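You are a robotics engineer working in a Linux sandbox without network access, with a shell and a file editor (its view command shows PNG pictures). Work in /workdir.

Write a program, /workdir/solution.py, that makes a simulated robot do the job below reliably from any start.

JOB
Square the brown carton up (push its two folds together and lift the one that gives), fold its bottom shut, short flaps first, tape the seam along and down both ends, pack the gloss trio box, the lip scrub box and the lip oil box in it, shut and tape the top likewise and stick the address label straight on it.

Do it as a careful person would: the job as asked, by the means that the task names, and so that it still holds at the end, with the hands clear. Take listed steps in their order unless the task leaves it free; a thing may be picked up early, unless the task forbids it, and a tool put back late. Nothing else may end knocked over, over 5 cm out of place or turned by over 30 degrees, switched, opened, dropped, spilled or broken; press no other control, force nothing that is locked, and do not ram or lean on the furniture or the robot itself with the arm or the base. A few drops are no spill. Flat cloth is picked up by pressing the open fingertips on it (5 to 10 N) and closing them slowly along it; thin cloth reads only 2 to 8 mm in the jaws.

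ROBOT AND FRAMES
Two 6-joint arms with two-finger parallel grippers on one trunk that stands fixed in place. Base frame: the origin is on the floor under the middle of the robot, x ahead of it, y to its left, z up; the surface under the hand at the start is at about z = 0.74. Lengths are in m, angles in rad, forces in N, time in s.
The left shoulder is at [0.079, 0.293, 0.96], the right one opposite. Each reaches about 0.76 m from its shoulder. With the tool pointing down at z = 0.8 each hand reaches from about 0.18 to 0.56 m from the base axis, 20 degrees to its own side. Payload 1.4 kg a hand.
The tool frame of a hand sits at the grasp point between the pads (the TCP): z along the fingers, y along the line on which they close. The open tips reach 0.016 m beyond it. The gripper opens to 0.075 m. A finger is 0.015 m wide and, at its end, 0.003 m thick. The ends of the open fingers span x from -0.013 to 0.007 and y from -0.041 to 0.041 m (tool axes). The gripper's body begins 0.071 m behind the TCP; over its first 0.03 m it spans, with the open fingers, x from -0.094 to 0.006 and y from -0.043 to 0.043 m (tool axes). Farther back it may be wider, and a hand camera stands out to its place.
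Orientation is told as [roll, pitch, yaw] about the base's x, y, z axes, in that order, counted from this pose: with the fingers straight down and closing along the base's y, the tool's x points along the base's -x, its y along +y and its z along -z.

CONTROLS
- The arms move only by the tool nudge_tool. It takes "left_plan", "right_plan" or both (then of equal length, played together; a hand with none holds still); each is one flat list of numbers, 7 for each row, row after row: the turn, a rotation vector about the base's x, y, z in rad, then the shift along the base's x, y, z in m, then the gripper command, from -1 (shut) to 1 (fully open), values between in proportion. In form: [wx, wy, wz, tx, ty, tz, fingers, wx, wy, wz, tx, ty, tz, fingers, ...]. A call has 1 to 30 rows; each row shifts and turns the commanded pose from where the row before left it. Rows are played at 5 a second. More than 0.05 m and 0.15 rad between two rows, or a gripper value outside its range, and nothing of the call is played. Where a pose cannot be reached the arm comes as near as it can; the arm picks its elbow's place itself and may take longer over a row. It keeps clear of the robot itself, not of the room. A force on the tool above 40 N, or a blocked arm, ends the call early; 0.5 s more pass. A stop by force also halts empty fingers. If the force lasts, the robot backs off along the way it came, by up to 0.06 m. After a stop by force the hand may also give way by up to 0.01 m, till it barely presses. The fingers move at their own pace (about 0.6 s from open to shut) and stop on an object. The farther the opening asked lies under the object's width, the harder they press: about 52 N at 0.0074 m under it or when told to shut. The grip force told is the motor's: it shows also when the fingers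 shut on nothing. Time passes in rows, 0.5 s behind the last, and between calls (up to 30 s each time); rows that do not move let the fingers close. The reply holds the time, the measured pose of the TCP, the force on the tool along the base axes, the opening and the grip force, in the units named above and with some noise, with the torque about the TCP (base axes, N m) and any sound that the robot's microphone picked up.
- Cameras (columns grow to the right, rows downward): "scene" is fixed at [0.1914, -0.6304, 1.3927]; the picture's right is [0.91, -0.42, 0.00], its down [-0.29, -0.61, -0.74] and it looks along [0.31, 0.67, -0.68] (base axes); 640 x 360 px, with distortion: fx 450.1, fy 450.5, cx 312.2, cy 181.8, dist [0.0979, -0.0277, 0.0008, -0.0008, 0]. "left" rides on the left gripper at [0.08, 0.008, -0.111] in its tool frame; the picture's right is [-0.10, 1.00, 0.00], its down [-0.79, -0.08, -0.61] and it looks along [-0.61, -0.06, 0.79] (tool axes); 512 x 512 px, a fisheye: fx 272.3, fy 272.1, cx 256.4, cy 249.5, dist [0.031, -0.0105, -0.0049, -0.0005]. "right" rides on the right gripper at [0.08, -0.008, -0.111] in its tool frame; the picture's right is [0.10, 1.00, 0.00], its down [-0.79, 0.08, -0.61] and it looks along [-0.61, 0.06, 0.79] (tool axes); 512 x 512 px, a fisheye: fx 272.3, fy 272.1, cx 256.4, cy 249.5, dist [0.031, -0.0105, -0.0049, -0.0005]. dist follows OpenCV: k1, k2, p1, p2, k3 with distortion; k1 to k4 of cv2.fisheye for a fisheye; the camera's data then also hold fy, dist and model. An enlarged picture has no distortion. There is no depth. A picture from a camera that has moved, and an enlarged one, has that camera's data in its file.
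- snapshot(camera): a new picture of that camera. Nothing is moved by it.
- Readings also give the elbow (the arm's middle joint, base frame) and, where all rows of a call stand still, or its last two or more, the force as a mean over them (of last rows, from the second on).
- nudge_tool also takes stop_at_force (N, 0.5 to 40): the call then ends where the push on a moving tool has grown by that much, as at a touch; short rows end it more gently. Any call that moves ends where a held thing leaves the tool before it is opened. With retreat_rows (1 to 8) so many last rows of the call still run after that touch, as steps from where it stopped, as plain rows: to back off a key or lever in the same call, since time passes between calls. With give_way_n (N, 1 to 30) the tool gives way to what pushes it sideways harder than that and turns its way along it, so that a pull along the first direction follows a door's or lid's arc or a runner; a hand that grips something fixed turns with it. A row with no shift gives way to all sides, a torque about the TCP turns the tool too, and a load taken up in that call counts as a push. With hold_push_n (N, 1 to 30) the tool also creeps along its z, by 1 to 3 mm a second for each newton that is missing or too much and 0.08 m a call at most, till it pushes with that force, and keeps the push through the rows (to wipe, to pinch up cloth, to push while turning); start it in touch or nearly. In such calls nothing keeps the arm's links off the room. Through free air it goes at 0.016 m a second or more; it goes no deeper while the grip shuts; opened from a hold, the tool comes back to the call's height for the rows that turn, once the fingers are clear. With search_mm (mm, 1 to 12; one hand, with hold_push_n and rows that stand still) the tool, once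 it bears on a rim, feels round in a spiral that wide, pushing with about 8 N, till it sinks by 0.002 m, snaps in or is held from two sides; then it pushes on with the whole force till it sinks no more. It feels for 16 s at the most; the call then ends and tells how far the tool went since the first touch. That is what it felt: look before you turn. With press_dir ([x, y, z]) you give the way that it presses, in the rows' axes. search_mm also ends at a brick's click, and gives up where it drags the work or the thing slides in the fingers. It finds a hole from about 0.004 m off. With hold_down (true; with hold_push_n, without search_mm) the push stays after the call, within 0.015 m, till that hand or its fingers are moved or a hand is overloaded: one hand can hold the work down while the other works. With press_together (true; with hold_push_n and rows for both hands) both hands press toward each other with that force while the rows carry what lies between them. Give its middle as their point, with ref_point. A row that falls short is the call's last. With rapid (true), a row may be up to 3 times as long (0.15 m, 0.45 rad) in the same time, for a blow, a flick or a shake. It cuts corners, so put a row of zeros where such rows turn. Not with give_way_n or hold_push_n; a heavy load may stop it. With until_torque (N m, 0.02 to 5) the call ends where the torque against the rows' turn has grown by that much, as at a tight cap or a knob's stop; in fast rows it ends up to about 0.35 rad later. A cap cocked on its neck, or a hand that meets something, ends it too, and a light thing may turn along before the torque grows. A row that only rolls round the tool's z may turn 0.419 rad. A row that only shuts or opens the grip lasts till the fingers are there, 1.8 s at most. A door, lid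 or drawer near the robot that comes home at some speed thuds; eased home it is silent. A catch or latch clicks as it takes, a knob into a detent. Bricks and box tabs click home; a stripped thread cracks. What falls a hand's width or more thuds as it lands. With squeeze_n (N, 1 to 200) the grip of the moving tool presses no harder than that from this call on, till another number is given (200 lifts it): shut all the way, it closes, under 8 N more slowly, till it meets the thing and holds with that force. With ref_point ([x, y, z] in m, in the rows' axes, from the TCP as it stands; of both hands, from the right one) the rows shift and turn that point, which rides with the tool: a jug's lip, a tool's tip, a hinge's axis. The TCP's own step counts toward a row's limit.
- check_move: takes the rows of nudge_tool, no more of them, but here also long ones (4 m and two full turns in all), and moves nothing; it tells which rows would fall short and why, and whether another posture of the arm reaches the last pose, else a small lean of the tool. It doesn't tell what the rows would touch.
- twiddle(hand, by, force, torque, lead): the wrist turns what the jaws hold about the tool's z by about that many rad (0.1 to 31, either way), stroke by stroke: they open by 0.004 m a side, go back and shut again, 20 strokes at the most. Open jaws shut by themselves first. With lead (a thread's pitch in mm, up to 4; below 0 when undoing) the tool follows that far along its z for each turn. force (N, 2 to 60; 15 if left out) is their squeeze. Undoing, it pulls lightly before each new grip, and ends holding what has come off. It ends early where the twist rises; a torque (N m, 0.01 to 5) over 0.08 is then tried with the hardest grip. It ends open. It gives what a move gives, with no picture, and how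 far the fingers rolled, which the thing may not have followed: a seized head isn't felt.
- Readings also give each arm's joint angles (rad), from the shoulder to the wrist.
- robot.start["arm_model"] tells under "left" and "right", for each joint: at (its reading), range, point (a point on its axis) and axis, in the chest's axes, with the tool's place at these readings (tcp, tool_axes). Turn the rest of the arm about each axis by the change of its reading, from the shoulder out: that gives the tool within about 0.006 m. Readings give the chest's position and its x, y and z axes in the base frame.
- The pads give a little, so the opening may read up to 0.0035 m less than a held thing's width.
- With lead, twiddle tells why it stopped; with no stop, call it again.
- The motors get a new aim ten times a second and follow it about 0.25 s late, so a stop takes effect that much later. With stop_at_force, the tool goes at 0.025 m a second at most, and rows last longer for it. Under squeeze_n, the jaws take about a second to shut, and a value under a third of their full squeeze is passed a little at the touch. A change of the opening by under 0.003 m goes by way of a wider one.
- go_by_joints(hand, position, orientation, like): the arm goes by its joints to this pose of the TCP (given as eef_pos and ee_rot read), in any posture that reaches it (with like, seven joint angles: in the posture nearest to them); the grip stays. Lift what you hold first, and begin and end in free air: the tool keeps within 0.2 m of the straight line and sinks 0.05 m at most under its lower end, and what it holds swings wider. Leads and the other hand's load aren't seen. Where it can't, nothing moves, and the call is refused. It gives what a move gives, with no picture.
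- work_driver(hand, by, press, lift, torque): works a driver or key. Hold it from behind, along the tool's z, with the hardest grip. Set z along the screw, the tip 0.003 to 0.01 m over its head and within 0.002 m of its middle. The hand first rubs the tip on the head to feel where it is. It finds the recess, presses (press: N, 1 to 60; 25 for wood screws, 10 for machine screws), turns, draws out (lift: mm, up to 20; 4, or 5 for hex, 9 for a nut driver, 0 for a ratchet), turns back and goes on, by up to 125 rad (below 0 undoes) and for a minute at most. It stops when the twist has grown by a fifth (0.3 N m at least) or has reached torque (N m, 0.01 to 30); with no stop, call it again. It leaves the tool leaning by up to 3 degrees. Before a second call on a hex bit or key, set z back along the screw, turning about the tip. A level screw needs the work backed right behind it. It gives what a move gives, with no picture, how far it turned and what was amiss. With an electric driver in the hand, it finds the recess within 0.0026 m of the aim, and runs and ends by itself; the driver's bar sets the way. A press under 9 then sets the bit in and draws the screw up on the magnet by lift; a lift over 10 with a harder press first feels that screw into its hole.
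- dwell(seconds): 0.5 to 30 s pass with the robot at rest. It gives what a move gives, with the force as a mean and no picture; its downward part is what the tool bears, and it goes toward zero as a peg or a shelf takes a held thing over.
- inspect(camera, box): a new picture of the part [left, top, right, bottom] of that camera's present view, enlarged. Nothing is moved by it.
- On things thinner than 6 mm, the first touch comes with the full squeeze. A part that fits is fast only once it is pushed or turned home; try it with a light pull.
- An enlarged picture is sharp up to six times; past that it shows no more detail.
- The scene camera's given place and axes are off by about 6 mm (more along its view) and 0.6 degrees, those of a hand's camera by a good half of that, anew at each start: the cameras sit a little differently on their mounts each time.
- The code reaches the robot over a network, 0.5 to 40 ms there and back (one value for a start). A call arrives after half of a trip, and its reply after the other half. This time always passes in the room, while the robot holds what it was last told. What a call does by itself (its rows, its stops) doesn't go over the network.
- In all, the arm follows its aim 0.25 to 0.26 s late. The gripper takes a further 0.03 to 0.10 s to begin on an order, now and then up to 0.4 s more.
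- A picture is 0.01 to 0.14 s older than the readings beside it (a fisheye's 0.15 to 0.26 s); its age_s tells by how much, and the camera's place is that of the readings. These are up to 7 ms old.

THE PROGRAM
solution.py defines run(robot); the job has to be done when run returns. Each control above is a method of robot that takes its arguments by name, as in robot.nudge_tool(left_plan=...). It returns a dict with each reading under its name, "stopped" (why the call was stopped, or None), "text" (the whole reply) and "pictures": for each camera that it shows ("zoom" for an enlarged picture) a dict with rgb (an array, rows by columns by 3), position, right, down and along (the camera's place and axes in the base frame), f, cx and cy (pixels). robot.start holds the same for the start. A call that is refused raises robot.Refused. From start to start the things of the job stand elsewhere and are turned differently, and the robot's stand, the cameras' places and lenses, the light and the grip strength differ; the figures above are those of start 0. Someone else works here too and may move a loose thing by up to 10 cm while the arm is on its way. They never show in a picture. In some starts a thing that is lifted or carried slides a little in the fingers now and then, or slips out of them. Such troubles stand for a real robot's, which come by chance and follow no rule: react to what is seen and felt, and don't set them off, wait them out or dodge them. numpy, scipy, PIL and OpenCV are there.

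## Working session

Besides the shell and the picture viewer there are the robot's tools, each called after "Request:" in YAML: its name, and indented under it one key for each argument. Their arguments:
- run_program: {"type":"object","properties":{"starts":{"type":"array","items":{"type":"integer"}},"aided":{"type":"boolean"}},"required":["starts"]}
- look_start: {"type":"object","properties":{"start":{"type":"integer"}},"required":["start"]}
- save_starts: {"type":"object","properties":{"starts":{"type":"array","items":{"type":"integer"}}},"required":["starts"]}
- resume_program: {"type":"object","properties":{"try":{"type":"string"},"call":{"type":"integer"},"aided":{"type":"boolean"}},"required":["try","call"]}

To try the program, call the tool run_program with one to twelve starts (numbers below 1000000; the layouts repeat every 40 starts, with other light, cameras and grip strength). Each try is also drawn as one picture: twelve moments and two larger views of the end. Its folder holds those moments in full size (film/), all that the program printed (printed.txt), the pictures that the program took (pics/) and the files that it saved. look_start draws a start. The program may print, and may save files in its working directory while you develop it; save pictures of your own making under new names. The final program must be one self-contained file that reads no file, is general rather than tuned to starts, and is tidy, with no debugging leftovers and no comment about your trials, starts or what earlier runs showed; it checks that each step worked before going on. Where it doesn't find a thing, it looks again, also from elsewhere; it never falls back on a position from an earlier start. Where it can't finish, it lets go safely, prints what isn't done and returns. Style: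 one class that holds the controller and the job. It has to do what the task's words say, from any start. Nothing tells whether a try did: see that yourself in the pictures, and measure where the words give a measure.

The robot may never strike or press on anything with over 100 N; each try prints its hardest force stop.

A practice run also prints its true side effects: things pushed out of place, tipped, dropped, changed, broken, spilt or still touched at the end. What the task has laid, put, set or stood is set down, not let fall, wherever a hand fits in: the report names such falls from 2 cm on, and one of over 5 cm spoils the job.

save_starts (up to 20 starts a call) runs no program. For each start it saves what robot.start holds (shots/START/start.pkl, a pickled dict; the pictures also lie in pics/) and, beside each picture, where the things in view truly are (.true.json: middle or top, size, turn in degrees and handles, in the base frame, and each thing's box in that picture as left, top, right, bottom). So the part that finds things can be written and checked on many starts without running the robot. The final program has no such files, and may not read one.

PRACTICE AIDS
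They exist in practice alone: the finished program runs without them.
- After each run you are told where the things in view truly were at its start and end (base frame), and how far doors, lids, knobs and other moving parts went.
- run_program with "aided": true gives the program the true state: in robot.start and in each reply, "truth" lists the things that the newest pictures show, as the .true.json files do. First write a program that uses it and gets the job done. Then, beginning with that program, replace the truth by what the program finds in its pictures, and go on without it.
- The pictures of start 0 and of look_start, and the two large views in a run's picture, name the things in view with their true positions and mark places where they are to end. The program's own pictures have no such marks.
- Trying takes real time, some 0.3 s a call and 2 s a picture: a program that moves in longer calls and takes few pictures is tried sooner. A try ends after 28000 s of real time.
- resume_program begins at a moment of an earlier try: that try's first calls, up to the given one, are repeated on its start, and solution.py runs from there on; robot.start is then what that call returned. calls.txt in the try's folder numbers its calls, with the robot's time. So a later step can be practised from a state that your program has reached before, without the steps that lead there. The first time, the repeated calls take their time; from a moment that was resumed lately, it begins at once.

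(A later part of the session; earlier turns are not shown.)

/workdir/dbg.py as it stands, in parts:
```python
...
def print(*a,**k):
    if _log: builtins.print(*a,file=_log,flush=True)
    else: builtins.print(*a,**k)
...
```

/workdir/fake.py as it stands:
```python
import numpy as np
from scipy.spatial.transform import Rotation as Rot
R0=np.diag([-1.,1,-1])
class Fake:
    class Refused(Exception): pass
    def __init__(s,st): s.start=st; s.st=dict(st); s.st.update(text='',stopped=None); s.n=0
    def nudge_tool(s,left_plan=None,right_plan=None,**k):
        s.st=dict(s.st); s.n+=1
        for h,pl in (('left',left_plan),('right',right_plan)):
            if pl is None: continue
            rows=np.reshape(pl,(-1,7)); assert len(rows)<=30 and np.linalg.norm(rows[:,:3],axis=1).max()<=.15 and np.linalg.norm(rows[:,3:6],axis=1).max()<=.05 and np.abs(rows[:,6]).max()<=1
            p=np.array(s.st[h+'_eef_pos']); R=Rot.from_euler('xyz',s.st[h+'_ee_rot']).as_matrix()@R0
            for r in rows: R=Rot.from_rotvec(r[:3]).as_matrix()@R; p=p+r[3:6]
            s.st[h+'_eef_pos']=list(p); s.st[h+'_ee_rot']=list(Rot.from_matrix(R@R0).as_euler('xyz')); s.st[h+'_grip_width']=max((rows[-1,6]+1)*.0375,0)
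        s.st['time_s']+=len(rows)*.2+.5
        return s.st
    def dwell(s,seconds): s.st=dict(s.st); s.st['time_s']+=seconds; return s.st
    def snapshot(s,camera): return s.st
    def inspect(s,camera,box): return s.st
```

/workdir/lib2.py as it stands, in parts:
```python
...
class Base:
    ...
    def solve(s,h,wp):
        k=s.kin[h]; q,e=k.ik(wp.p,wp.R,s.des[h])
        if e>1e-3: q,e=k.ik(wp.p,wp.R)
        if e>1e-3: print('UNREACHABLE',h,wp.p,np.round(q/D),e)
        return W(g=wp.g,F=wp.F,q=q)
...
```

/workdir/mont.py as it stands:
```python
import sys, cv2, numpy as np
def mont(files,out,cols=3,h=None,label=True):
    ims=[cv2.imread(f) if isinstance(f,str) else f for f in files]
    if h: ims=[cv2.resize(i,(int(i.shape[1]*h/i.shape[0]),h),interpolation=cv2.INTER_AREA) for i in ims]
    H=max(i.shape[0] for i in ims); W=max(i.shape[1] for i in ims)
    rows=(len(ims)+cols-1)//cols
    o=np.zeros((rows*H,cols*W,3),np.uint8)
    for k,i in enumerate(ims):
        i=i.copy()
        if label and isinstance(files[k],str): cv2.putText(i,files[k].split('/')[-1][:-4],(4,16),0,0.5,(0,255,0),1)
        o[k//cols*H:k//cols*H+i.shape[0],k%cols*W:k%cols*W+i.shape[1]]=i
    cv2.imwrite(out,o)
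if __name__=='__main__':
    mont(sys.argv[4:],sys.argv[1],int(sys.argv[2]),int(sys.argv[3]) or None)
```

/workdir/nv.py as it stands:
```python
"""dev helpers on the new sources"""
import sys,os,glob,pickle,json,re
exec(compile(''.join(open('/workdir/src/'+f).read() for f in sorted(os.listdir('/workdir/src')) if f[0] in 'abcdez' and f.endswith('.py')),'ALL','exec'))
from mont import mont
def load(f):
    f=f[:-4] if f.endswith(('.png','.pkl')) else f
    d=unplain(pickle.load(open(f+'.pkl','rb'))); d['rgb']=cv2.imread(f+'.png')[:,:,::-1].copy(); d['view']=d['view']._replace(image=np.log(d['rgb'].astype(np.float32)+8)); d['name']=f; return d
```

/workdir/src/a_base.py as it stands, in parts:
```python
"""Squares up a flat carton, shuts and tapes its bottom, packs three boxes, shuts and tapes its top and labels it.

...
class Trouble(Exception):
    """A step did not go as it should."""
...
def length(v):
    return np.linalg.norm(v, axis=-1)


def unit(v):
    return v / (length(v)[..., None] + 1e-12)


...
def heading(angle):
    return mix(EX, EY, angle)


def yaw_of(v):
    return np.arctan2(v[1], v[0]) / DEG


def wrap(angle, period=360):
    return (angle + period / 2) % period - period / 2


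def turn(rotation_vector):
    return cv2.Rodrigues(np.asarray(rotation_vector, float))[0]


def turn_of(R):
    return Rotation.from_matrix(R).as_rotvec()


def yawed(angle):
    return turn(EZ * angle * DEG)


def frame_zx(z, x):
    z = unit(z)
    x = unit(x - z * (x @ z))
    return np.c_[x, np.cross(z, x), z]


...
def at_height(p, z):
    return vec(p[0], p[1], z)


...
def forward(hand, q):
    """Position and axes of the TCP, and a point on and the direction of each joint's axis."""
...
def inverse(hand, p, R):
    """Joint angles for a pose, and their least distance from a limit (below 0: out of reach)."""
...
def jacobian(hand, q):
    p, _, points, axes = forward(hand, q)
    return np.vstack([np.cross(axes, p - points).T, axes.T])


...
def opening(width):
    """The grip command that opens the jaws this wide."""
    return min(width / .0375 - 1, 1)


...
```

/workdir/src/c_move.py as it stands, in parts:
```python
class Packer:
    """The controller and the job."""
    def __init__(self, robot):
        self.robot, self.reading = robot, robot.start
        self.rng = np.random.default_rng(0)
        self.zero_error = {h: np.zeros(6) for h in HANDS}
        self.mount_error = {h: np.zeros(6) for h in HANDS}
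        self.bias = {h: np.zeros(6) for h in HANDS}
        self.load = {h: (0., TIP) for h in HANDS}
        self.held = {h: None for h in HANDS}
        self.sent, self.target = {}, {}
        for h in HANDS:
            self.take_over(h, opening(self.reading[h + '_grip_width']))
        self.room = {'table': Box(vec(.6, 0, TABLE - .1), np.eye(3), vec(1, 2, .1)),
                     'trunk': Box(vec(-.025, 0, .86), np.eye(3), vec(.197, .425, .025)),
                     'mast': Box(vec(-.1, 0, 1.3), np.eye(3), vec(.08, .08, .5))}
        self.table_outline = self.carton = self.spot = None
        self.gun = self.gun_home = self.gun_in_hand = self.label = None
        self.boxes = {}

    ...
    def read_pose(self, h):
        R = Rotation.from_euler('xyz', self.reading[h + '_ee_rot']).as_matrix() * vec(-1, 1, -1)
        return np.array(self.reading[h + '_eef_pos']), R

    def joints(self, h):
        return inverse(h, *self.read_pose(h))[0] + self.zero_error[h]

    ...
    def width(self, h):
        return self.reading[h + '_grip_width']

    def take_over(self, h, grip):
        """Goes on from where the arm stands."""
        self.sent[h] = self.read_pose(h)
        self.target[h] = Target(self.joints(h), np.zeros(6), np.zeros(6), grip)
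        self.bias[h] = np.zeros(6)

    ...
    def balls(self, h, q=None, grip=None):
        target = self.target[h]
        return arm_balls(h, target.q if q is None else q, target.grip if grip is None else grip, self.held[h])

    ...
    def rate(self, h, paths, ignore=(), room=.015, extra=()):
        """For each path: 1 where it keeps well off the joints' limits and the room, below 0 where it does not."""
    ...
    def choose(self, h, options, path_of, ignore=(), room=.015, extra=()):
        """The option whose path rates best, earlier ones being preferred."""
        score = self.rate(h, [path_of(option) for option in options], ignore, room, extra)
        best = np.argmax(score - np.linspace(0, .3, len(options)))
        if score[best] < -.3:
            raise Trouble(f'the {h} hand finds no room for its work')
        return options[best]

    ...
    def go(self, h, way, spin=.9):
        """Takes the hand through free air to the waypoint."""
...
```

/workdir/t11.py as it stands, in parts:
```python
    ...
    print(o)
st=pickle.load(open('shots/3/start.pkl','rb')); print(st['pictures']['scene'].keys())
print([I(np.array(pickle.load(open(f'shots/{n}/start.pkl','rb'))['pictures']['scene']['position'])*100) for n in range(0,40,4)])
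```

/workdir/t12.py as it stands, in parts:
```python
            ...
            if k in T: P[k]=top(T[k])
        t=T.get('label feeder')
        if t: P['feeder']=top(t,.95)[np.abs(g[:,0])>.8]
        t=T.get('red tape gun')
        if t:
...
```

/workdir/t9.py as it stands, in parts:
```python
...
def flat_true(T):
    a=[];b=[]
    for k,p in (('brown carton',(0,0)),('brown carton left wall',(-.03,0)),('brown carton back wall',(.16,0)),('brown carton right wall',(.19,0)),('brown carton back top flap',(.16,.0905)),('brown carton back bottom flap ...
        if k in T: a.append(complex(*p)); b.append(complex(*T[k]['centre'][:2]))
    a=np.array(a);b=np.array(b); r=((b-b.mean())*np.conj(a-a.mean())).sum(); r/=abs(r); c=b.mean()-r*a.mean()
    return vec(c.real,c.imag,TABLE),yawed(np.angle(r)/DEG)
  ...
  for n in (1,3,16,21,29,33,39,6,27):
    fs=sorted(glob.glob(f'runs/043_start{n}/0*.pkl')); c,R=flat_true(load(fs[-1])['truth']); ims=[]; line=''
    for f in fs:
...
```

View /workdir/v/m.png

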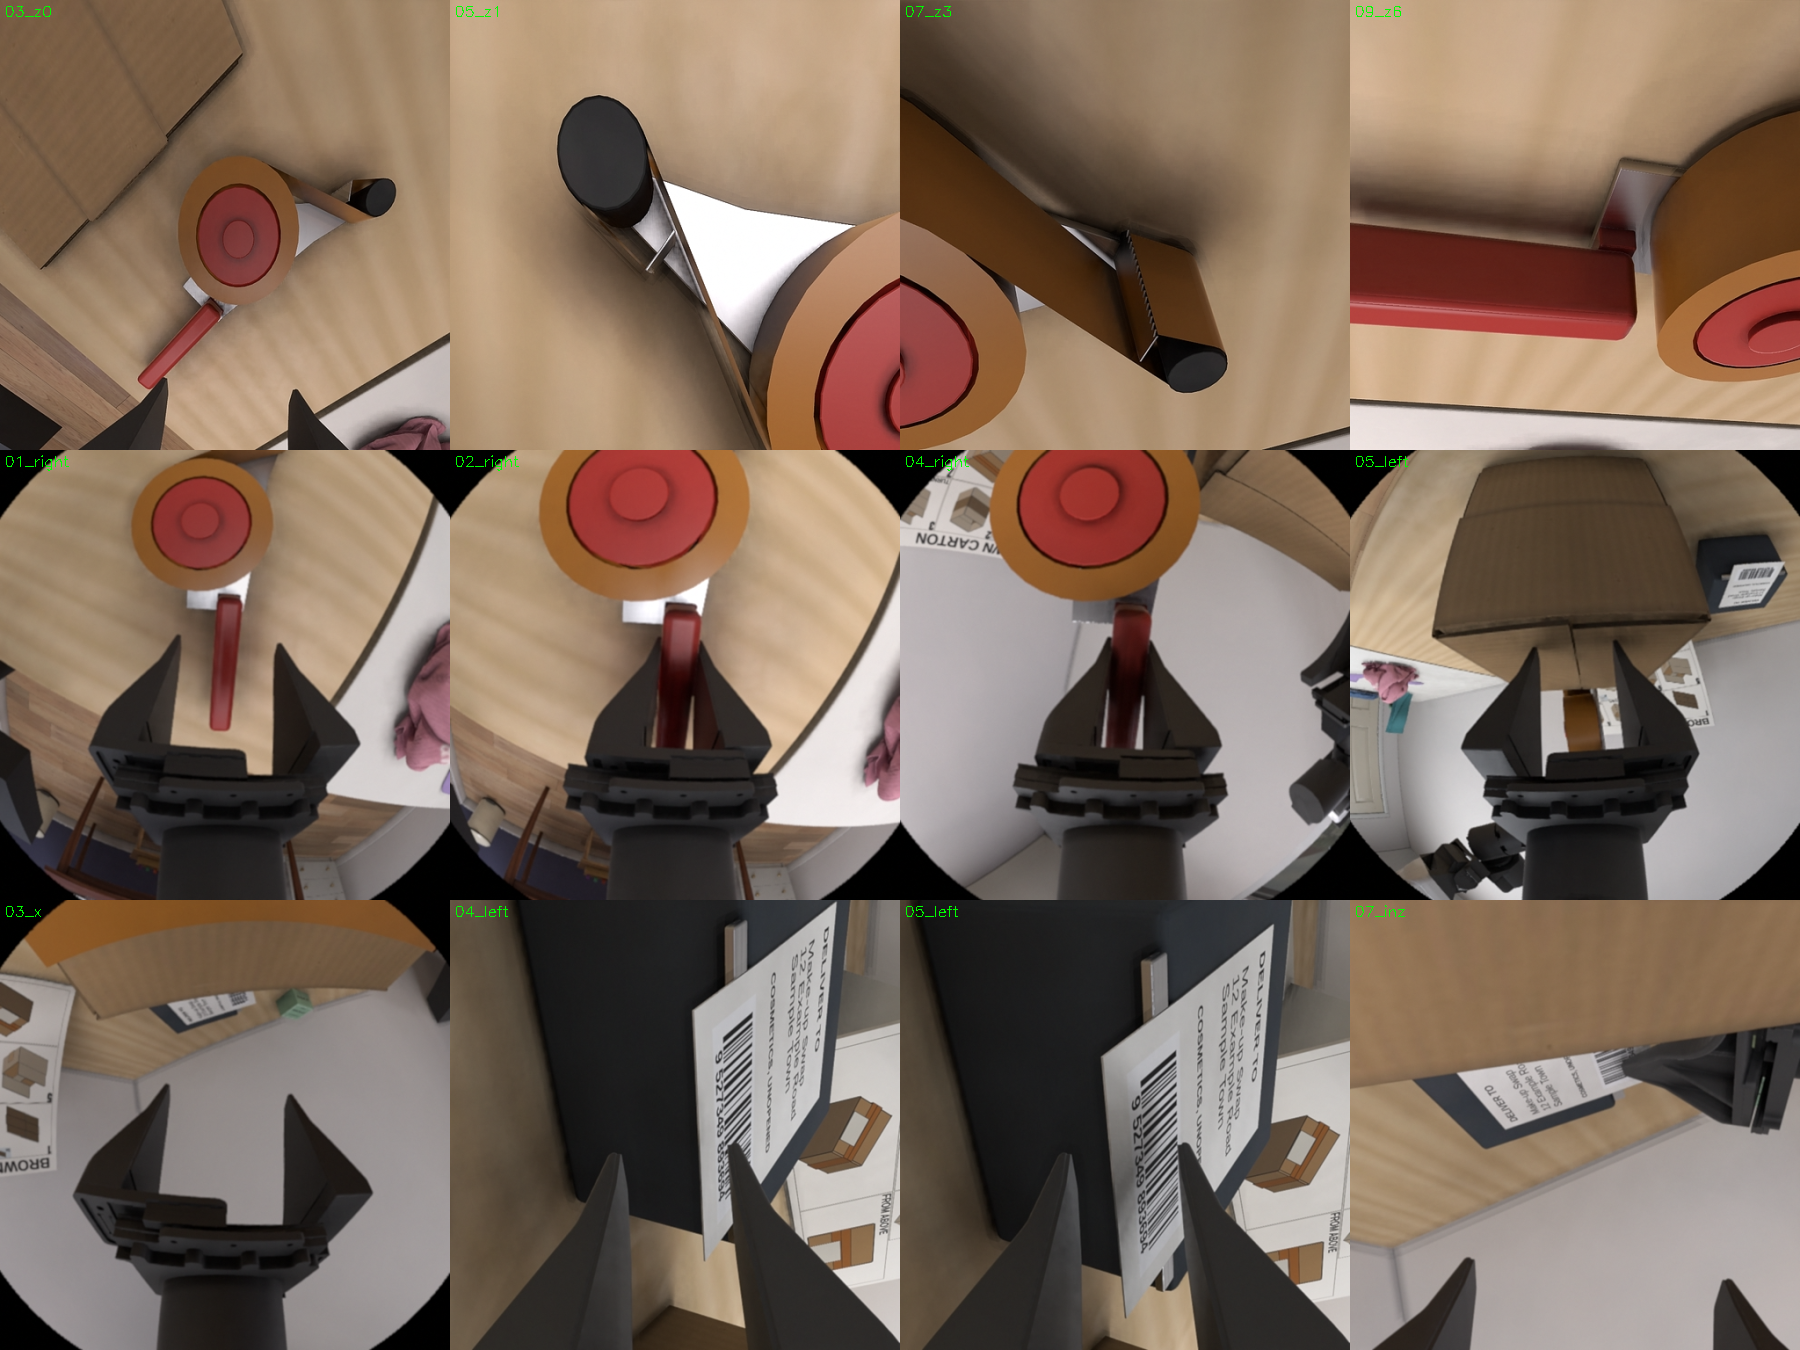

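```bash
cd /workdir; cp -r src src_ctx5; cat > src/b_vision.py <<'E'


# ---------------------------------------------------------------- seeing

Camera = namedtuple('Camera', 'p R lens')
# A hand camera's picture (logarithmic colours, nan where the robot hides the scene) and its arm's joint readings.
View = namedtuple('View', 'hand q mount image')
# Points along edges, the stretch that each stands for, the way to the edge's bright side, and its kind.
Edges = namedtuple('Edges', 'points steps sides kinds')
# Fitted parameters and cameras, the information on both, and for each view how much edge each point lies on.
Fit = namedtuple('Fit', 'x cameras information support')
STEP, LINE, ANY = range(3)
GAZE = frame_zx(vec(-.3, 0, 1), EX)
WOBBLE = np.repeat([.002, .35 * DEG], 3)
CELL = .004
GRID = np.stack(np.meshgrid(np.arange(-.2, 1.1, CELL), np.arange(-.9, .7, CELL), 0, indexing='ij'), -1)[:, :, 0]
# Brightness, red over green and green over blue against the table's wood, and the spread of brightness and hue.
COLOURS = {'wood': (0, 0, 0, .4, .04), 'card': (-.35, .07, .07, .4, .04), 'tape': (-.32, .23, .32, .6, .11),
           'pink': (-.15, .23, -.34, .5, .11), 'green': (-.17, -.33, -.08, .5, .1), 'yellow': (-.15, 0, .42, .5, .12),
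           'red': (-.46, .72, -.13, .6, .2), 'white': (.15, -.13, -.22, .35, .07), 'black': (-1.3, -.2, -.3, .5, .14)}


def project(camera, points):
    fx, fy, cx, cy, *dist = camera.lens
    x, y, z = np.moveaxis((points - camera.p) @ camera.R, -1, 0)
    r = np.hypot(x, y) + 1e-12
    angle = np.arctan2(r, z)
    scale = angle * np.polyval([*dist[::-1], 1], np.minimum(angle ** 2, 1.5)) / r
    return np.stack([cx + fx * x * scale, cy + fy * y * scale], -1)


def wobbled(camera, x):
    return camera._replace(p=camera.p + camera.R @ x[:3], R=camera.R @ turn(x[3:]))


def carried(mount, p, R):
    return mount._replace(p=p + R @ mount.p, R=R @ mount.R)


def camera_of(view, error):
    """The camera of a view, given the errors of the six joints' zeros and of the camera's mount."""
    return wobbled(carried(view.mount, *forward(view.hand, view.q + error[:6])[:2]), error[6:])


def colours(image, pixels):
    flat = pixels.reshape(len(pixels), -1, 2).astype(np.float32)
    found = cv2.remap(image, flat[..., 0], flat[..., 1], cv2.INTER_LINEAR, borderValue=(np.nan,) * 3)
    return found.reshape(*pixels.shape[:-1], 3)


def tints(values):
    return values @ np.array([[1 / 3, 1, 0], [1 / 3, -1, 1], [1 / 3, 0, -1]], np.float32)


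def likeness(tint, colour):
    *mean, light, hue = COLOURS[colour]
    miss = (tint - mean) / (light, hue, hue)
    return np.exp(-dot(miss, miss) / 2)


def gaze_at(target, direction, distance, up):
    """The waypoint from which a hand's camera has the target in the clear part of its picture."""
    R = frame_zx(direction, up) @ GAZE.T
    return Way(target - unit(direction) * distance - R @ LENS, R, 1)


def blind_spots(mount, grip, size):
    """The pixels that show the hand itself or lie outside the lens."""
    finger = np.array([[.008, -.002, .019], [-.008, -.002, .019], [.008, .006, .019], [.008, -.002, -.07],
                       [-.055, -.002, -.04], [.008, .012, -.03], [.01, .03, -.06], [-.05, .03, -.06]])
    finger = finger + EY * .01875 * (grip + 1)
    body = np.array([[x, y, z] for x in (-.09, .01) for y in (-.048, .048) for z in (-.062, -.09, -.2)])
    rows, columns = np.indices(size)
    mask = (np.hypot(columns - mount.lens[2], rows - mount.lens[3]) > 290).astype(np.uint8)
    for part in (finger, finger * vec(1, -1, 1), body):
        between = np.linspace(part[:, None], part[None], 5).reshape(-1, 3)
        cv2.fillConvexPoly(mask, cv2.convexHull(project(mount, between).astype(np.int32)), 1)
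    return mask


def hidden(eye, points, solids):
    """Whether a box stands between the eye and each point."""
    rays, found = points - eye, np.zeros(points.shape[:-1], bool)
    for box in solids:
        start, way, half = (eye - box.c) @ box.R, rays @ box.R + 1e-12, box.half - .0006
        near, far = (-np.sign(way) * half - start) / way, (np.sign(way) * half - start) / way
        found |= (near.max(-1) < np.minimum(far.min(-1), 1)) & (far.min(-1) > 0)
    return found


def stencil(middle, half, yaw, reach):
    """Weights that compare a turned rectangle with the band around it."""
    steps = np.arange(-reach, reach + 1) * CELL
    cells = np.stack(np.meshgrid(steps, steps, indexing='ij'), -1) @ yawed(yaw)[:2, :2]
    gap = (np.abs(cells - middle) - half).max(-1)
    inside, band = gap < 0, (gap > 0) & (gap < .012 + .1 * min(half))
    return (inside / inside.sum() - band / band.sum()).astype(np.float32)


def best_match(charts, marks, yaws, allowed):
    """Score, place and yaw at which the marks, coloured rectangles, match their charts best."""
    best = (-1, None, None)
    for yaw in yaws:
        score = allowed - 1.
        for chart, (_, middle, half) in zip(charts, marks):
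            weights = stencil(vec(*middle[:2]), half, yaw, int((length(np.abs(middle[:2]) + half) * 1.1 + .02) / CELL))
            score = score + cv2.filter2D(chart, -1, weights, borderType=cv2.BORDER_CONSTANT) / len(marks)
        if score.max() > best[0]:
            best = score.max(), GRID.reshape(-1, 3)[score.argmax()], yaw
    return best


def edge(a, b, side=EZ, kind=ANY, gap=.012):
    count = max(int(length(b - a) / gap + .5 + 1e-6), 1)
    same = np.ones((count, 1))
    return Edges(a + (b - a) * (np.arange(count)[:, None] + .5) / count, same * (b - a) / count, same * side,
                 np.full(count, kind))


def circle(centre, radius, count):
    out = heading(np.linspace(0, 360, count, endpoint=False)[:, None])
    return Edges(centre + out * radius, np.cross(EZ, out) * radius * 4 / count, out, np.full(count, ANY))


def joined(edges):
    return Edges(*map(np.concatenate, zip(*edges)))


def placed(edges, c, R):
    return Edges(c + edges.points @ R.T, edges.steps @ R.T, edges.sides @ R.T, edges.kinds)


def moved(box, c, R):
    return Box(c + R @ box.c, R @ box.R, box.half)


@cache
def block_edges(half, gap):
    axes = np.diag(half)
    return joined([edge(a * axes[i - 1] + b * axes[i - 2] - axes[i], a * axes[i - 1] + b * axes[i - 2] + axes[i], gap=gap)
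                   for i in range(3) if half[i] > .004 for a in (-1, 1) for b in (-1, 1)])


def edges_of(boxes, gap=.012):
    return joined([placed(block_edges(tuple(box.half), gap), box.c, box.R) for box in boxes])


def trace(camera, edges):
    """Where the edges' points lie in the picture, their stretch, and the direction to their bright side."""
    pixels = project(camera, edges.points)
    along = project(camera, edges.points + edges.steps) - pixels
    across = unit(along[:, ::-1] * vec(1, -1))
    flip = dot(project(camera, edges.points + edges.sides * .002) - pixels, across) < 0
    return pixels, along, np.where(flip[:, None], -across, across)


def edge_profiles(image, pixels, along, across, kinds, reach):
    """How much edge there is beside each point, every half pixel, and whether the point is in the picture."""
    offsets = np.arange(-reach - 4, reach + 4.1, .5)[:, None, None]
    spread = np.linspace(-.4, .4, 5)[:, None]
    values = colours(image, pixels[:, None, None] + across[:, None, None] * offsets + along[:, None, None] * spread).mean(2)
    slope = gaussian_filter1d(values, 1.6, 1, order=1, truncate=3) * 4
    valley = gaussian_filter1d(values.mean(2), 2.2, 1, order=2, truncate=3) * 24
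    strength = np.choose(kinds[:, None], [slope.mean(2), valley, length(slope) * .7])
    strength = np.maximum(np.nan_to_num(strength[:, 8:-8]), 0)
    return strength / (strength + .1), np.isfinite(values[:, len(offsets) // 2, 0])


def climb(J, x, profiles, covariance, blur, rng):
    """The change of the parameters x, in units of their spread, that puts most edge under the points."""
    middle, rows, best = profiles.shape[1] // 2, np.arange(len(profiles)), np.zeros(len(x))
    for b in np.geomspace(blur, max(blur / 4, .5), 6):
        soft = gaussian_filter1d(maximum_filter1d(profiles, int(b * 2) * 2 + 1, 1), b * 1.4, 1)
        soft[:, [0, -1]] = 0
        tries = best + rng.normal(size=(1000, len(x))) @ np.linalg.cholesky(covariance).T
        score = soft[rows, np.clip(np.rint(tries @ J.T * 2).astype(int) + middle, 0, 2 * middle)].mean(1)
        elite = tries[np.argsort(.002 * ((x + tries) ** 2).sum(1) - score)[:40]]
        best = elite[:12].mean(0)
        covariance = (elite - best).T @ (elite - best) / 30 + np.eye(len(x)) * 1e-6
    return best


def snuggle(J, x, profiles):
    """The change of x that puts the points on the nearest edges, its information, and how much edge they have."""
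    offsets, rows = (np.arange(profiles.shape[1]) - profiles.shape[1] // 2) / 2, np.arange(len(profiles))
    peak = (profiles * np.exp(-offsets ** 2 / 18))[:, 1:-1].argmax(1) + 1
    before, top, after = (profiles[rows, peak + k] for k in (-1, 0, 1))
    miss = offsets[peak] + .25 * np.clip((after - before) / (2 * top - before - after + 1e-6), -1, 1)
    change = np.zeros(len(x))
    for _ in range(6):
        weight = top / (1 + ((miss - J @ change) / .8) ** 2)
        information = J.T @ (J * weight[:, None])
        change = np.linalg.solve(information + np.eye(len(x)), J.T @ (weight * miss) - x)
    return change, information, weight


def fit_edges(images, cameras, model, spreads, reach, rng, wobble=WOBBLE):
    """Fits model(x, eye), which gives edges and the solids that may hide them, and the cameras to the pictures."""
    count, scale = len(spreads), np.r_[spreads, np.tile(wobble, len(cameras))]

    def scene(x, i):
        x = x * scale
        return wobbled(cameras[i], x[count + 6 * i:][:6]), *model(x[:count], cameras[i].p)

    x, covariance = np.zeros(len(scale)), np.eye(len(scale))
    for reach, blur in ((reach, reach / 8), (12, 1.8), (4, 0), (3, 0)):
        parts = []
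        for i, image in enumerate(images):
            camera, edges, solids = scene(x, i)
            pixels, along, across = trace(camera, edges)
            profiles, seen = edge_profiles(image, pixels, along, across, edges.kinds, reach)
            J = np.zeros((len(pixels), len(x)))
            for k in [*range(count), *range(count + 6 * i, count + 6 * i + 6)]:
                nudged = scene(x + np.eye(len(x))[k] * .01, i)
                J[:, k] = dot(project(nudged[0], nudged[1].points) - pixels, across) * 100
            parts.append((J, profiles, seen & ~hidden(camera.p, edges.points, solids)))
        J, profiles, seen = map(np.concatenate, zip(*parts))
        J, profiles, support = J[seen], profiles[seen], np.full(len(seen), np.nan)
        if len(J) < 10:
            return Fit(x[:count], cameras, None, np.zeros(1))
        if blur:
            x = x + climb(J, x, profiles, covariance, blur, rng)
            covariance = np.linalg.inv(J.T @ J / len(J) / 16 + np.eye(len(x)))
        else:
            change, information, support[seen] = snuggle(J, x, profiles)
            x = x + change
    return Fit((x * scale)[:count], [scene(x, i)[0] for i in range(len(cameras))],
               information / np.outer(scale, scale), support)
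E
cat > src/b2_things.py <<'E'


# ---------------------------------------------------------------- the things

# Half the size of a thing that stands on the table, its coloured rectangles (colour, middle, half size), the yaws
# that it may have, and a function that gives its edges and solids for an eye; all in its own frame.
Thing = namedtuple('Thing', 'half marks yaws shape')


def block(centre, half):
    return Box(vec(*centre), np.eye(3), vec(*half))


def flat_shape(eye):
    """Edges and creases of the flat carton; x runs from the fold under its upper short wall to the other fold."""
    def at(x, y):
        return vec(x, y, min((x + .19) / .16, 1) * .0056)

    edges = [edge(at(.19, -.048), at(.19, .048), EX, STEP), edge(at(-.03, -.045), at(-.03, .045), EX, LINE)]
    for k in (1, -1):
        edges += [edge(at(.188, k * .052), at(.188, k * .128), EX, STEP),
                  edge(at(-.187, k * .0465), at(-.033, k * .0465), EY, LINE),
                  edge(at(-.027, k * .05), at(.187, k * .05), EY, LINE),
                  edge(at(-.03, k * .055), at(-.03, k * .125), EX, LINE)]
        facing = (eye[1] * k - .13) / eye[2]
        if facing < 0:
            edges += [edge(at(-.027, k * .13), at(.187, k * .13), EY * k, STEP),
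                      edge(at(-.187, k * .1265), at(-.033, k * .1265), EY * k, STEP)]
        else:
            edges += [edge(vec(-.187, k * .13, -.007), vec(.027, k * .13, -.007), EY * k, STEP)]
        if facing > .3:
            edges += [edge(at(-.027, k * .13), at(.187, k * .13), -EY * k, STEP)]
    height = -.007 * (eye[0] < -.19)
    return joined(edges + [edge(vec(-.189, -.125, height), vec(-.189, .125, height), -EX, STEP)]), []


def plain_box(colour, *half):
    box = block((0, 0, 0), half)
    return Thing(box.half, [(colour, (0, 0, half[2]), half[:2])], range(0, 180, 9),
                 lambda eye: (edges_of([box], .007), [box]))


ROLLER, ROLL, GUN_WEIGHT = vec(.141, -.05, 0), vec(.036, .009, 0), 4.5
HANDLE = block((-.0915, -.017, 0), (.0615, .0105, .017))
GUN_EDGES = joined([circle(ROLL + EZ * .024, .053, 40), circle(ROLL + EZ * .025, .038, 32),
                    circle(ROLL + EZ * .029, .015, 12), circle(ROLLER + EZ * .025, .012, 12), edges_of([HANDLE], .009)])
GUN_BALLS = np.array([[x, -.017, 0, .019] for x in (-.14, -.11, -.08, -.05)]
                     + [[*(ROLL + heading(a) * .026), .032] for a in range(0, 360, 60)]
                     + [[x, y, z, .012] for x, y in ((.141, -.05), (.118, -.034), (.1, -.02)) for z in (-.018, .018)])
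LABEL = block((0, -.026, .0375), (.038, .057, .0002))
FEEDER = block((0, .004, 0), (.06, .055, .037))
BOXES = ('gloss trio box', 'lip oil box', 'lip scrub box')
THINGS = {
    'flat carton': Thing(vec(.19, .13, .007), [('card', (0, 0, 0), (.19, .13))], range(-180, 0, 4), flat_shape),
    'gloss trio box': plain_box('pink', .0525, .025, .013),
    'lip oil box': plain_box('yellow', .0475, .016, .016),
    'lip scrub box': plain_box('green', .026, .026, .02),
    'tape gun': Thing(vec(.154, .063, .029), [('red', (.036, .009, .026), (.034, .034)),
                                              ('red', (-.09, -.017, .015), (.06, .012))], range(-180, 180, 6),
                      lambda eye: (GUN_EDGES, [HANDLE, block(ROLL, (.04, .04, .022))])),
    'label feeder': Thing(vec(.06, .085, .038), [('white', LABEL.c, LABEL.half[:2]), ('black', (0, 0, .03), (.06, .058))],
                          range(-180, 180, 6), lambda eye: (edges_of([LABEL, FEEDER], .009), [LABEL, FEEDER])),
    'table': Thing(vec(.36, .6, 0), [('wood', (0, 0, 0), (.36, .6))], range(-70, 70, 2), None),
    'leaflet': Thing(vec(.21, .03, 0), [('white', (0, .03, 0), (.21, .03))], range(-160, -20, 3), None)}
E
cat > src/d_see.py <<'E'


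    # ------------------------------------------------------------ looking

    def view_of(self, h):
        picture, (p, R) = self.reading['pictures'][h], self.read_pose(h)
        axes = np.c_[picture['right'], picture['down'], picture['along']]
        self.mount[h] = Camera((picture['position'] - p) @ R, R.T @ axes,
                               [picture[k] for k in ('f', 'fy', 'cx', 'cy')] + list(picture['dist']))
        view = View(h, inverse(h, p, R)[0], self.mount[h], np.log(picture['rgb'].astype(np.float32) + 8))
        camera, blind = self.camera(view), blind_spots(view.mount, opening(self.width(h)), view.image.shape[:2])
        centres, radii = self.balls(OTHER[h])
        sizes = 1.2 * camera.lens[0] * (radii + .012) / length(centres - camera.p)
        for pixel, size in zip(project(camera, centres), sizes):
            cv2.circle(blind, pixel.astype(int), int(size), 1, -1)
        view.image[blind > 0] = np.nan
        return view

    def snap(self, h):
        self.reading = {**self.reading, **self.robot.snapshot(camera=h)}
        return self.view_of(h)

    def camera(self, view):
        return camera_of(view, self.error[view.hand])

    def perch(self, h, azimuth, pitch, z=1.01):
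        """A waypoint high over the near part of the table; the azimuth counts outward."""
        out = heading(azimuth if h == 'left' else -azimuth)
        return Way(at_height(ROOT[h] + out * .26, z), frame_zx(mix(-EZ, out, pitch), -out), 1)

    def rest(self, h):
        self.go(h, self.perch(h, -5 if h == 'left' else 25, 15))

    def glance(self, h, azimuth, pitch):
        self.go(h, self.perch(h, azimuth, pitch))
        return self.snap(h)

    def view_ways(self, h, centre, leans, distances):
        """Waypoints within easy reach from which the camera looks at the centre."""
        draws = self.rng.uniform((0, 0, leans[0], distances[0]), (360, 360, leans[1], distances[1]), (2500, 4))
        ways = [gaze_at(centre, mix(-EZ, heading(a), lean), distance, heading(b)) for a, b, lean, distance in draws]
        score = self.rate(h, [[way] for way in ways], room=.045)
        ways = [way for way, x in zip(ways, score) if x > min(.7, score.max() - .1)]
        if score.max() < .3:
            raise Trouble(f'the {h} camera cannot be brought near enough')
        return ways, np.array([inverse(h, way.p, way.R)[0] for way in ways])

    def look(self, h, points, leans, distances, solids=()):
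        """A picture in which as many of the points as may be are in clear sight."""
        ways, q = self.view_ways(h, points.mean(0), leans, distances)
        blind = cv2.dilate(blind_spots(self.mount[h], 1, (512, 512)), np.ones((25, 25)))
        cameras = [carried(self.mount[h], way.p, way.R) for way in ways]
        pixels = np.array([project(camera, points) for camera in cameras])
        columns, rows = np.moveaxis(np.clip(pixels, 10, 501).astype(int), -1, 0)
        lost = (blind[rows, columns] > 0) | (np.abs(pixels - 256) > 246).any(-1)
        lost |= np.array([hidden(camera.p, points, solids) for camera in cameras])
        cost = lost.mean(1) + .12 * np.abs(q - self.target[h].q).max(1)
        cost += [.5 * length(camera.p - points.mean(0)) for camera in cameras]
        self.go(h, ways[cost.argmin()])
        return self.snap(h)

    def tints_at(self, view, points, solids=()):
        camera = self.camera(view)
        found = tints(colours(cv2.blur(view.image, (3, 3)), project(camera, points))) - self.wood[view.hand]
        found[hidden(camera.p, points, solids)] = np.nan
        return found

    def chart(self, views, colour, z):
        """How like the colour each cell of the plane at height z is, from -.5 to .5; 0 where it is not seen."""
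        points, total, weights = GRID + EZ * z, 0, 1e-4
        for view in views:
            like = likeness(self.tints_at(view, points, [self.room['trunk']]), colour) - .5
            weight = np.isfinite(like) * unit(self.camera(view).p - points)[..., 2] ** 4
            total, weights = total + np.nan_to_num(like) * weight, weights + weight
        return (total / weights).astype(np.float32)

    def seek(self, name, views, allowed=True):
        """Where the thing's colours are best seen, and how well."""
        thing = THINGS[name]
        z = TABLE + thing.half[2]
        charts = [self.chart(views, colour, z + middle[2]) for colour, middle, _ in thing.marks]
        score, c, yaw = best_match(charts, thing.marks, thing.yaws, allowed)
        return Box(at_height(c, z), yawed(yaw), thing.half), score

    def fit(self, views, model, spreads, reach, wobble=WOBBLE):
        return fit_edges([view.image for view in views], [self.camera(view) for view in views], model, spreads, reach,
                         self.rng, wobble)

    def fit_thing(self, name, box, views, spread=.008, reach=24, wobble=WOBBLE):
        """The thing's box, shifted and turned so that its edges lie on those in the pictures, and the fit."""
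        def box_at(x):
            return Box(box.c + vec(x[0], x[1], 0), yawed(x[2]) @ box.R, box.half)

        def model(x, eye):
            edges, solids = THINGS[name].shape((eye - box.c) @ box.R)
            c, R, _ = box_at(x)
            return placed(edges, c, R), [moved(solid, c, R) for solid in solids]

        fit = self.fit(views, model, vec(1, 1, .7 / box.half[0] / DEG) * spread, reach, wobble)
        return box_at(fit.x), fit

    def gauge(self, h, centre, count):
        """Pictures of the centre from postures that differ as much as they can."""
        ways, q = self.view_ways(h, centre, (0, 52), (.25, .4))
        J = np.array([np.c_[jacobian(h, x), np.eye(6)[:, :2] * .5] for x in q]) * vec(10, 10, 10, 3, 3, 3)[:, None]
        known, chosen, views = np.eye(8), [], []
        for _ in range(count):
            gains = known + np.swapaxes(J, 1, 2) @ J
            chosen.append(np.argmax(np.linalg.slogdet(gains)[1] - 9 * np.isin(range(len(q)), chosen)))
            known = gains[chosen[-1]]
        for i in sorted(chosen, key=lambda i: q[i, 5]):
            self.go(h, ways[i])
            views.append(self.snap(h))
        self.rest(h)
        return views

    def calibrate(self, views, anew):
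        """Finds the errors of the joints' zeros and the cameras' mounts from pictures of the flat carton."""
        start, sights = self.room['flat carton'], []
        for view in views:
            box = self.seek('flat carton', [view], length(GRID - start.c * (1, 1, 0)) < .15)[0] if anew else start
            fit = self.fit_thing('flat carton', box, [view], 1e-6, 40 if anew else 20, WOBBLE * (7 if anew else 2.5))[1]
            if np.nanmean(fit.support) > .17 and np.isfinite(fit.support).mean() > .45:
                doubt = np.linalg.inv(fit.information[3:, 3:] + np.eye(6) * 1e3) + np.diag(WOBBLE * .7) ** 2
                camera = carried(fit.cameras[0], -box.c @ box.R, box.R.T)
                sights.append((view, camera, np.linalg.cholesky(np.linalg.inv(doubt))))

        def unpack(x):
            box = Box(start.c + vec(x[0], x[1], 0) * .1, yawed(x[2] * 20) @ start.R, start.half)
            return box, dict(zip(HANDS, x[3:].reshape(2, 12) * np.r_[[2 * DEG] * 6, [.003] * 3, [.35 * DEG] * 3]))

        def misses(x):
            (box, error), rows = unpack(x), []
            for view, camera, weights in sights:
                seen, due = carried(camera, box.c, box.R), camera_of(view, error[view.hand])
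                rows.append(np.r_[(due.p - seen.p) @ seen.R, turn_of(seen.R.T @ due.R)] @ weights)
            return np.reshape(rows, (-1, 6))

        x, trust = np.zeros(27), np.full(len(sights), .1)
        for _ in range(4):
            x = least_squares(lambda x: np.r_[(misses(x) * trust[:, None]).ravel(), x], x, method='lm').x
            trust = 1 / (1 + (length(misses(x)) / 5) ** 2)
        if min(sum(t > .4 for t, sight in zip(trust, sights) if sight[0].hand == h) for h in HANDS) < 4:
            raise Trouble('the flat carton is not seen well enough to gauge the arms')
        self.room['flat carton'], self.error = unpack(x)
        for h in HANDS:
            self.take_over(h, 1)
        return trust

    def on_table(self, points, margin):
        table = self.table_top
        return (np.abs((points - table.c) @ table.R)[..., :2] < table.half[:2] - margin).all(-1)

    def chart_room(self, views):
        """Finds the table, with the walls and the clutter beside it, and the leaflet."""
        self.table_top = c, R, half = self.seek('table', views)[0]
        self.room['side wall'] = moved(block((.3, half[1] + .2, 0), (1, .2, 1)), c, R)
        self.room['rear wall'] = moved(block((half[0] + .2, 0, 0), (.2, 1, 1)), c, R)
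        self.room['clutter'] = moved(block((0, -half[1] - .3, 0), (.4, .24, .12)), c, R)
        c, R, _ = self.seek('leaflet', views, self.on_table(GRID, .08) & ((GRID - c) @ R[:, 0] > 0))[0]
        self.room['leaflet'] = moved(block((0, .02, .16), (.23, .025, .17)), c, R @ turn(-34 * DEG * EX))

    def gauge_wood(self, views):
        """The tint of the table's wood in each camera: it is brighter than most of what lies before the robot."""
        for h in HANDS:
            found = np.vstack([self.tints_at(view, GRID[115:210, 110:290] + EZ * TABLE).reshape(-1, 3)
                               for view in views if view.hand == h])
            found = found[np.isfinite(found[:, 0])]
            low, high = np.percentile(found[:, 0], (55, 90))
            self.wood[h] = self.wood[h] + np.median(found[(found[:, 0] > low) & (found[:, 0] < high)], 0)
E
python3 - <<'E'
import re
p='/workdir/src/c_move.py'; s=open(p).read()
s=s.replace("""        self.zero_error = {h: np.zeros(6) for h in HANDS}
        self.mount_error = {h: np.zeros(6) for h in HANDS}
""","""        self.error = {h: np.zeros(12) for h in HANDS}
        self.wood = {h: np.zeros(3) for h in HANDS}
""").replace("self.sent, self.target = {}, {}","self.sent, self.target, self.mount = {}, {}, {}").replace("self.zero_error[h]","self.error[h][:6]")
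s=s.replace("self.table_outline = ","self.table_top = ")
open(p,'w').write(s)
E
mv src/b2_things.py src/bb_things.py; mv src/b_vision.py src/ba_vision.py
cat > t13.py <<'E'
from nv import *
from fake import Fake
from t9 import flat_true
def oldview(s,f):
    d=pickle.load(open(f,'rb')); h,q,grip,mount,lens,_=d['view']['v']; rgb=cv2.imread(f[:-4]+'.png')[:,:,::-1]
    m=Camera(mount['v'][0],mount['v'][1],lens); im=np.log(rgb.astype(np.float32)+8); im[blind_spots(m,grip[h],(512,512))>0]=np.nan
    return View(h,q[h],m,im),d['truth']
ims=[]
for n in map(int,sys.argv[1:]):
    s=Packer(Fake(pickle.load(open(f'shots/{n}/start.pkl','rb')))); fs=sorted(glob.glob(f'runs/043_start{n}/0*.pkl'))
    V=[oldview(s,f)[0] for f in fs]; T=oldview(s,fs[-1])[1]; c,R=flat_true(T); c=c+R[:,0]*.08; t0=time.time()
    s.gauge_wood(V[:10]); b,sc=s.seek('flat carton',V[:10]); s.room['flat carton']=b
    err=lambda b,c,R,per=360:f"{I((b.c-c)[:2]*1e3)},{wrap(yaw_of(b.R[:,0])-yaw_of(R[:,0]),per):.1f}"
    print(n,'wood',[I(w*100) for w in s.wood.values()],'flat',round(sc,2),err(b,c,R),round(time.time()-t0,1))
    if len(V)>15:
        for anew in (1,0):
            tr=s.calibrate(V[10:] if anew else V,anew); print('  cal',err(s.room['flat carton'],c,R),I(tr*10),[I(e[:6]/DEG*10)+'|'+I(e[6:9]*1e3) for e in s.error.values()],round(time.time()-t0,1))
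    s.chart_room(V[:10]); o=f"  table {I(s.table_top.c*1e3)},{yaw_of(s.table_top.R[:,0]):.0f}"
    im=np.zeros(GRID.shape)
    for k,col in enumerate(('card','wood','white')): im[...,k]=s.chart(V[:10],col,TABLE)+.5
    im=np.ascontiguousarray((im*255).astype(np.uint8))
    def draw(b,col):
        P=np.array([b.c+b.R@(b.half*vec(x,y,0)) for x,y in((1,1),(1,-1),(-1,-1),(-1,1))]); cv2.polylines(im,[np.round(((P-GRID[0,0])/CELL)[:,1::-1]).astype(np.int32)],True,col,1)
    draw(s.table_top,(0,255,255)); draw(s.room['leaflet'],(255,255,0))
    for name in (*BOXES,'tape gun','label feeder'):
        b,sc=s.seek(name,V[:10],s.on_table(GRID,0)); t=T.get(name.replace('tape','red tape')); draw(b,(255,255,255))
        o+=f" | {name.split()[-2]} {sc:.2f} "+(err(b,vec(*t['centre']),yawed(t['yaw']),90 if 'scrub' in name else 180 if 'box' in name else 360) if t else '?')
    print(o,round(time.time()-t0,1)); ims.append(im[::-1,::-1].copy())
mont(ims,'v/m.png',4)
E
python3 t13.py 1 3 6 9 13 15 16 21 27 29 33 39
```

```text
1 wood ['490,15,18', '489,14,19'] flat 0.62 4,6,0.6 2.0
  cal -2,-4,0.6 6,8,7,8,9,8,9,0,9,8,6,7 ['2,9,3,3,-1,-21|-2,-1,5', '-2,2,4,1,12,12|3,-1,0'] 21.6
  cal -4,-5,0.4 8,8,9,7,8,8,9,7,8,7,8,10,9,10,9,9,7,8,8 ['1,10,1,5,1,-21|-3,-1,5', '-3,1,5,1,13,14|4,0,-1'] 27.5
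  table 636,-164,740,0 | trio 0.65 -16,1,1.0 | oil 0.57 -12,5,9.0 | scrub 0.64 -11,1,2.0 | tape 0.51 -1,-1,-1.0 | label 0.26 -80,20,-177.0 50.7
3 wood ['503,14,25', '498,14,26'] flat 0.51 1,26,2.6 1.9
  cal -11,-18,-2.1 9,6,8,9,0,9,5,10,8,9,8,4 ['-22,8,-1,-33,-8,17|-2,-1,6', '-15,2,5,13,26,11|2,0,-1'] 20.6
  cal -12,-20,-2.1 8,9,9,8,9,9,8,8,7,8,9,9,8,6,9,7,9,8,3 ['-24,6,1,-36,-8,16|-1,-2,7', '-19,1,7,14,28,11|3,1,-2'] 27.3
  table 548,-180,740,-2 | trio 0.70 -1,-12,-3.0 | oil 0.50 9,-3,-3.0 | scrub 0.63 1,-14,8.0 | tape 0.51 -21,-10,-9.0 | label 0.38 -52,-13,178.0 49.3
6 wood ['489,15,24', '492,17,26'] flat 0.6 0,-4,-0.4 2.0
  table 864,-76,740,68 | trio 0.59 -14,-10,-1.0 | oil 0.51 -54,12,17.0 | scrub 0.53 -6,1,0.0 | tape 0.26 518,498,-162.0 | label 0.31 -67,-3,-85.0 28.9
9 wood ['488,15,21', '472,18,25'] flat 0.33 5,2,1.9 2.0
  table 840,-88,740,68 | trio 0.56 -9,0,-6.0 | oil 0.46 -6,-11,-5.0 | scrub 0.56 -4,-14,-6.0 | tape 0.26 521,538,-157.0 | label 0.23 -80,136,45.0 24.2
13 wood ['492,16,24', '499,19,26'] flat 0.61 -9,-3,0.9 1.9
  table 648,-88,740,0 | trio 0.25 545,-321,51.0 | oil 0.35 13,-4,-5.0 | scrub 0.57 16,-3,-6.0 | tape 0.58 -3,15,4.0 | label 0.30 -41,-20,-87.0 28.4
15 wood ['500,14,20', '501,14,22'] flat 0.62 6,3,5.7 1.9
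  table 624,-132,740,0 | trio 0.68 -12,-1,-4.0 | oil 0.41 0,2,-3.0 | scrub 0.63 -12,-9,0.0 | tape 0.53 0,3,-4.0 | label 0.41 -10,-1,0.0 25.9
16 wood ['490,16,25', '504,9,20'] flat 0.6 -23,3,2.1 2.0Traceback (most recent call last):
  File "/workdir/t13.py", line 17, in <module>
    tr=s.calibrate(V[10:] if anew else V,anew); print('  cal',err(s.room['flat carton'],c,R),I(tr*10),[I(e[:6]/DEG*10)+'|'+I(e[6:9]*1e3) for e in s.error.values()],round(time.time()-t0,1))
  File "ALL", line 863, in calibrate
nv.Trouble: the flat carton is not seen well enough to gauge the arms
```

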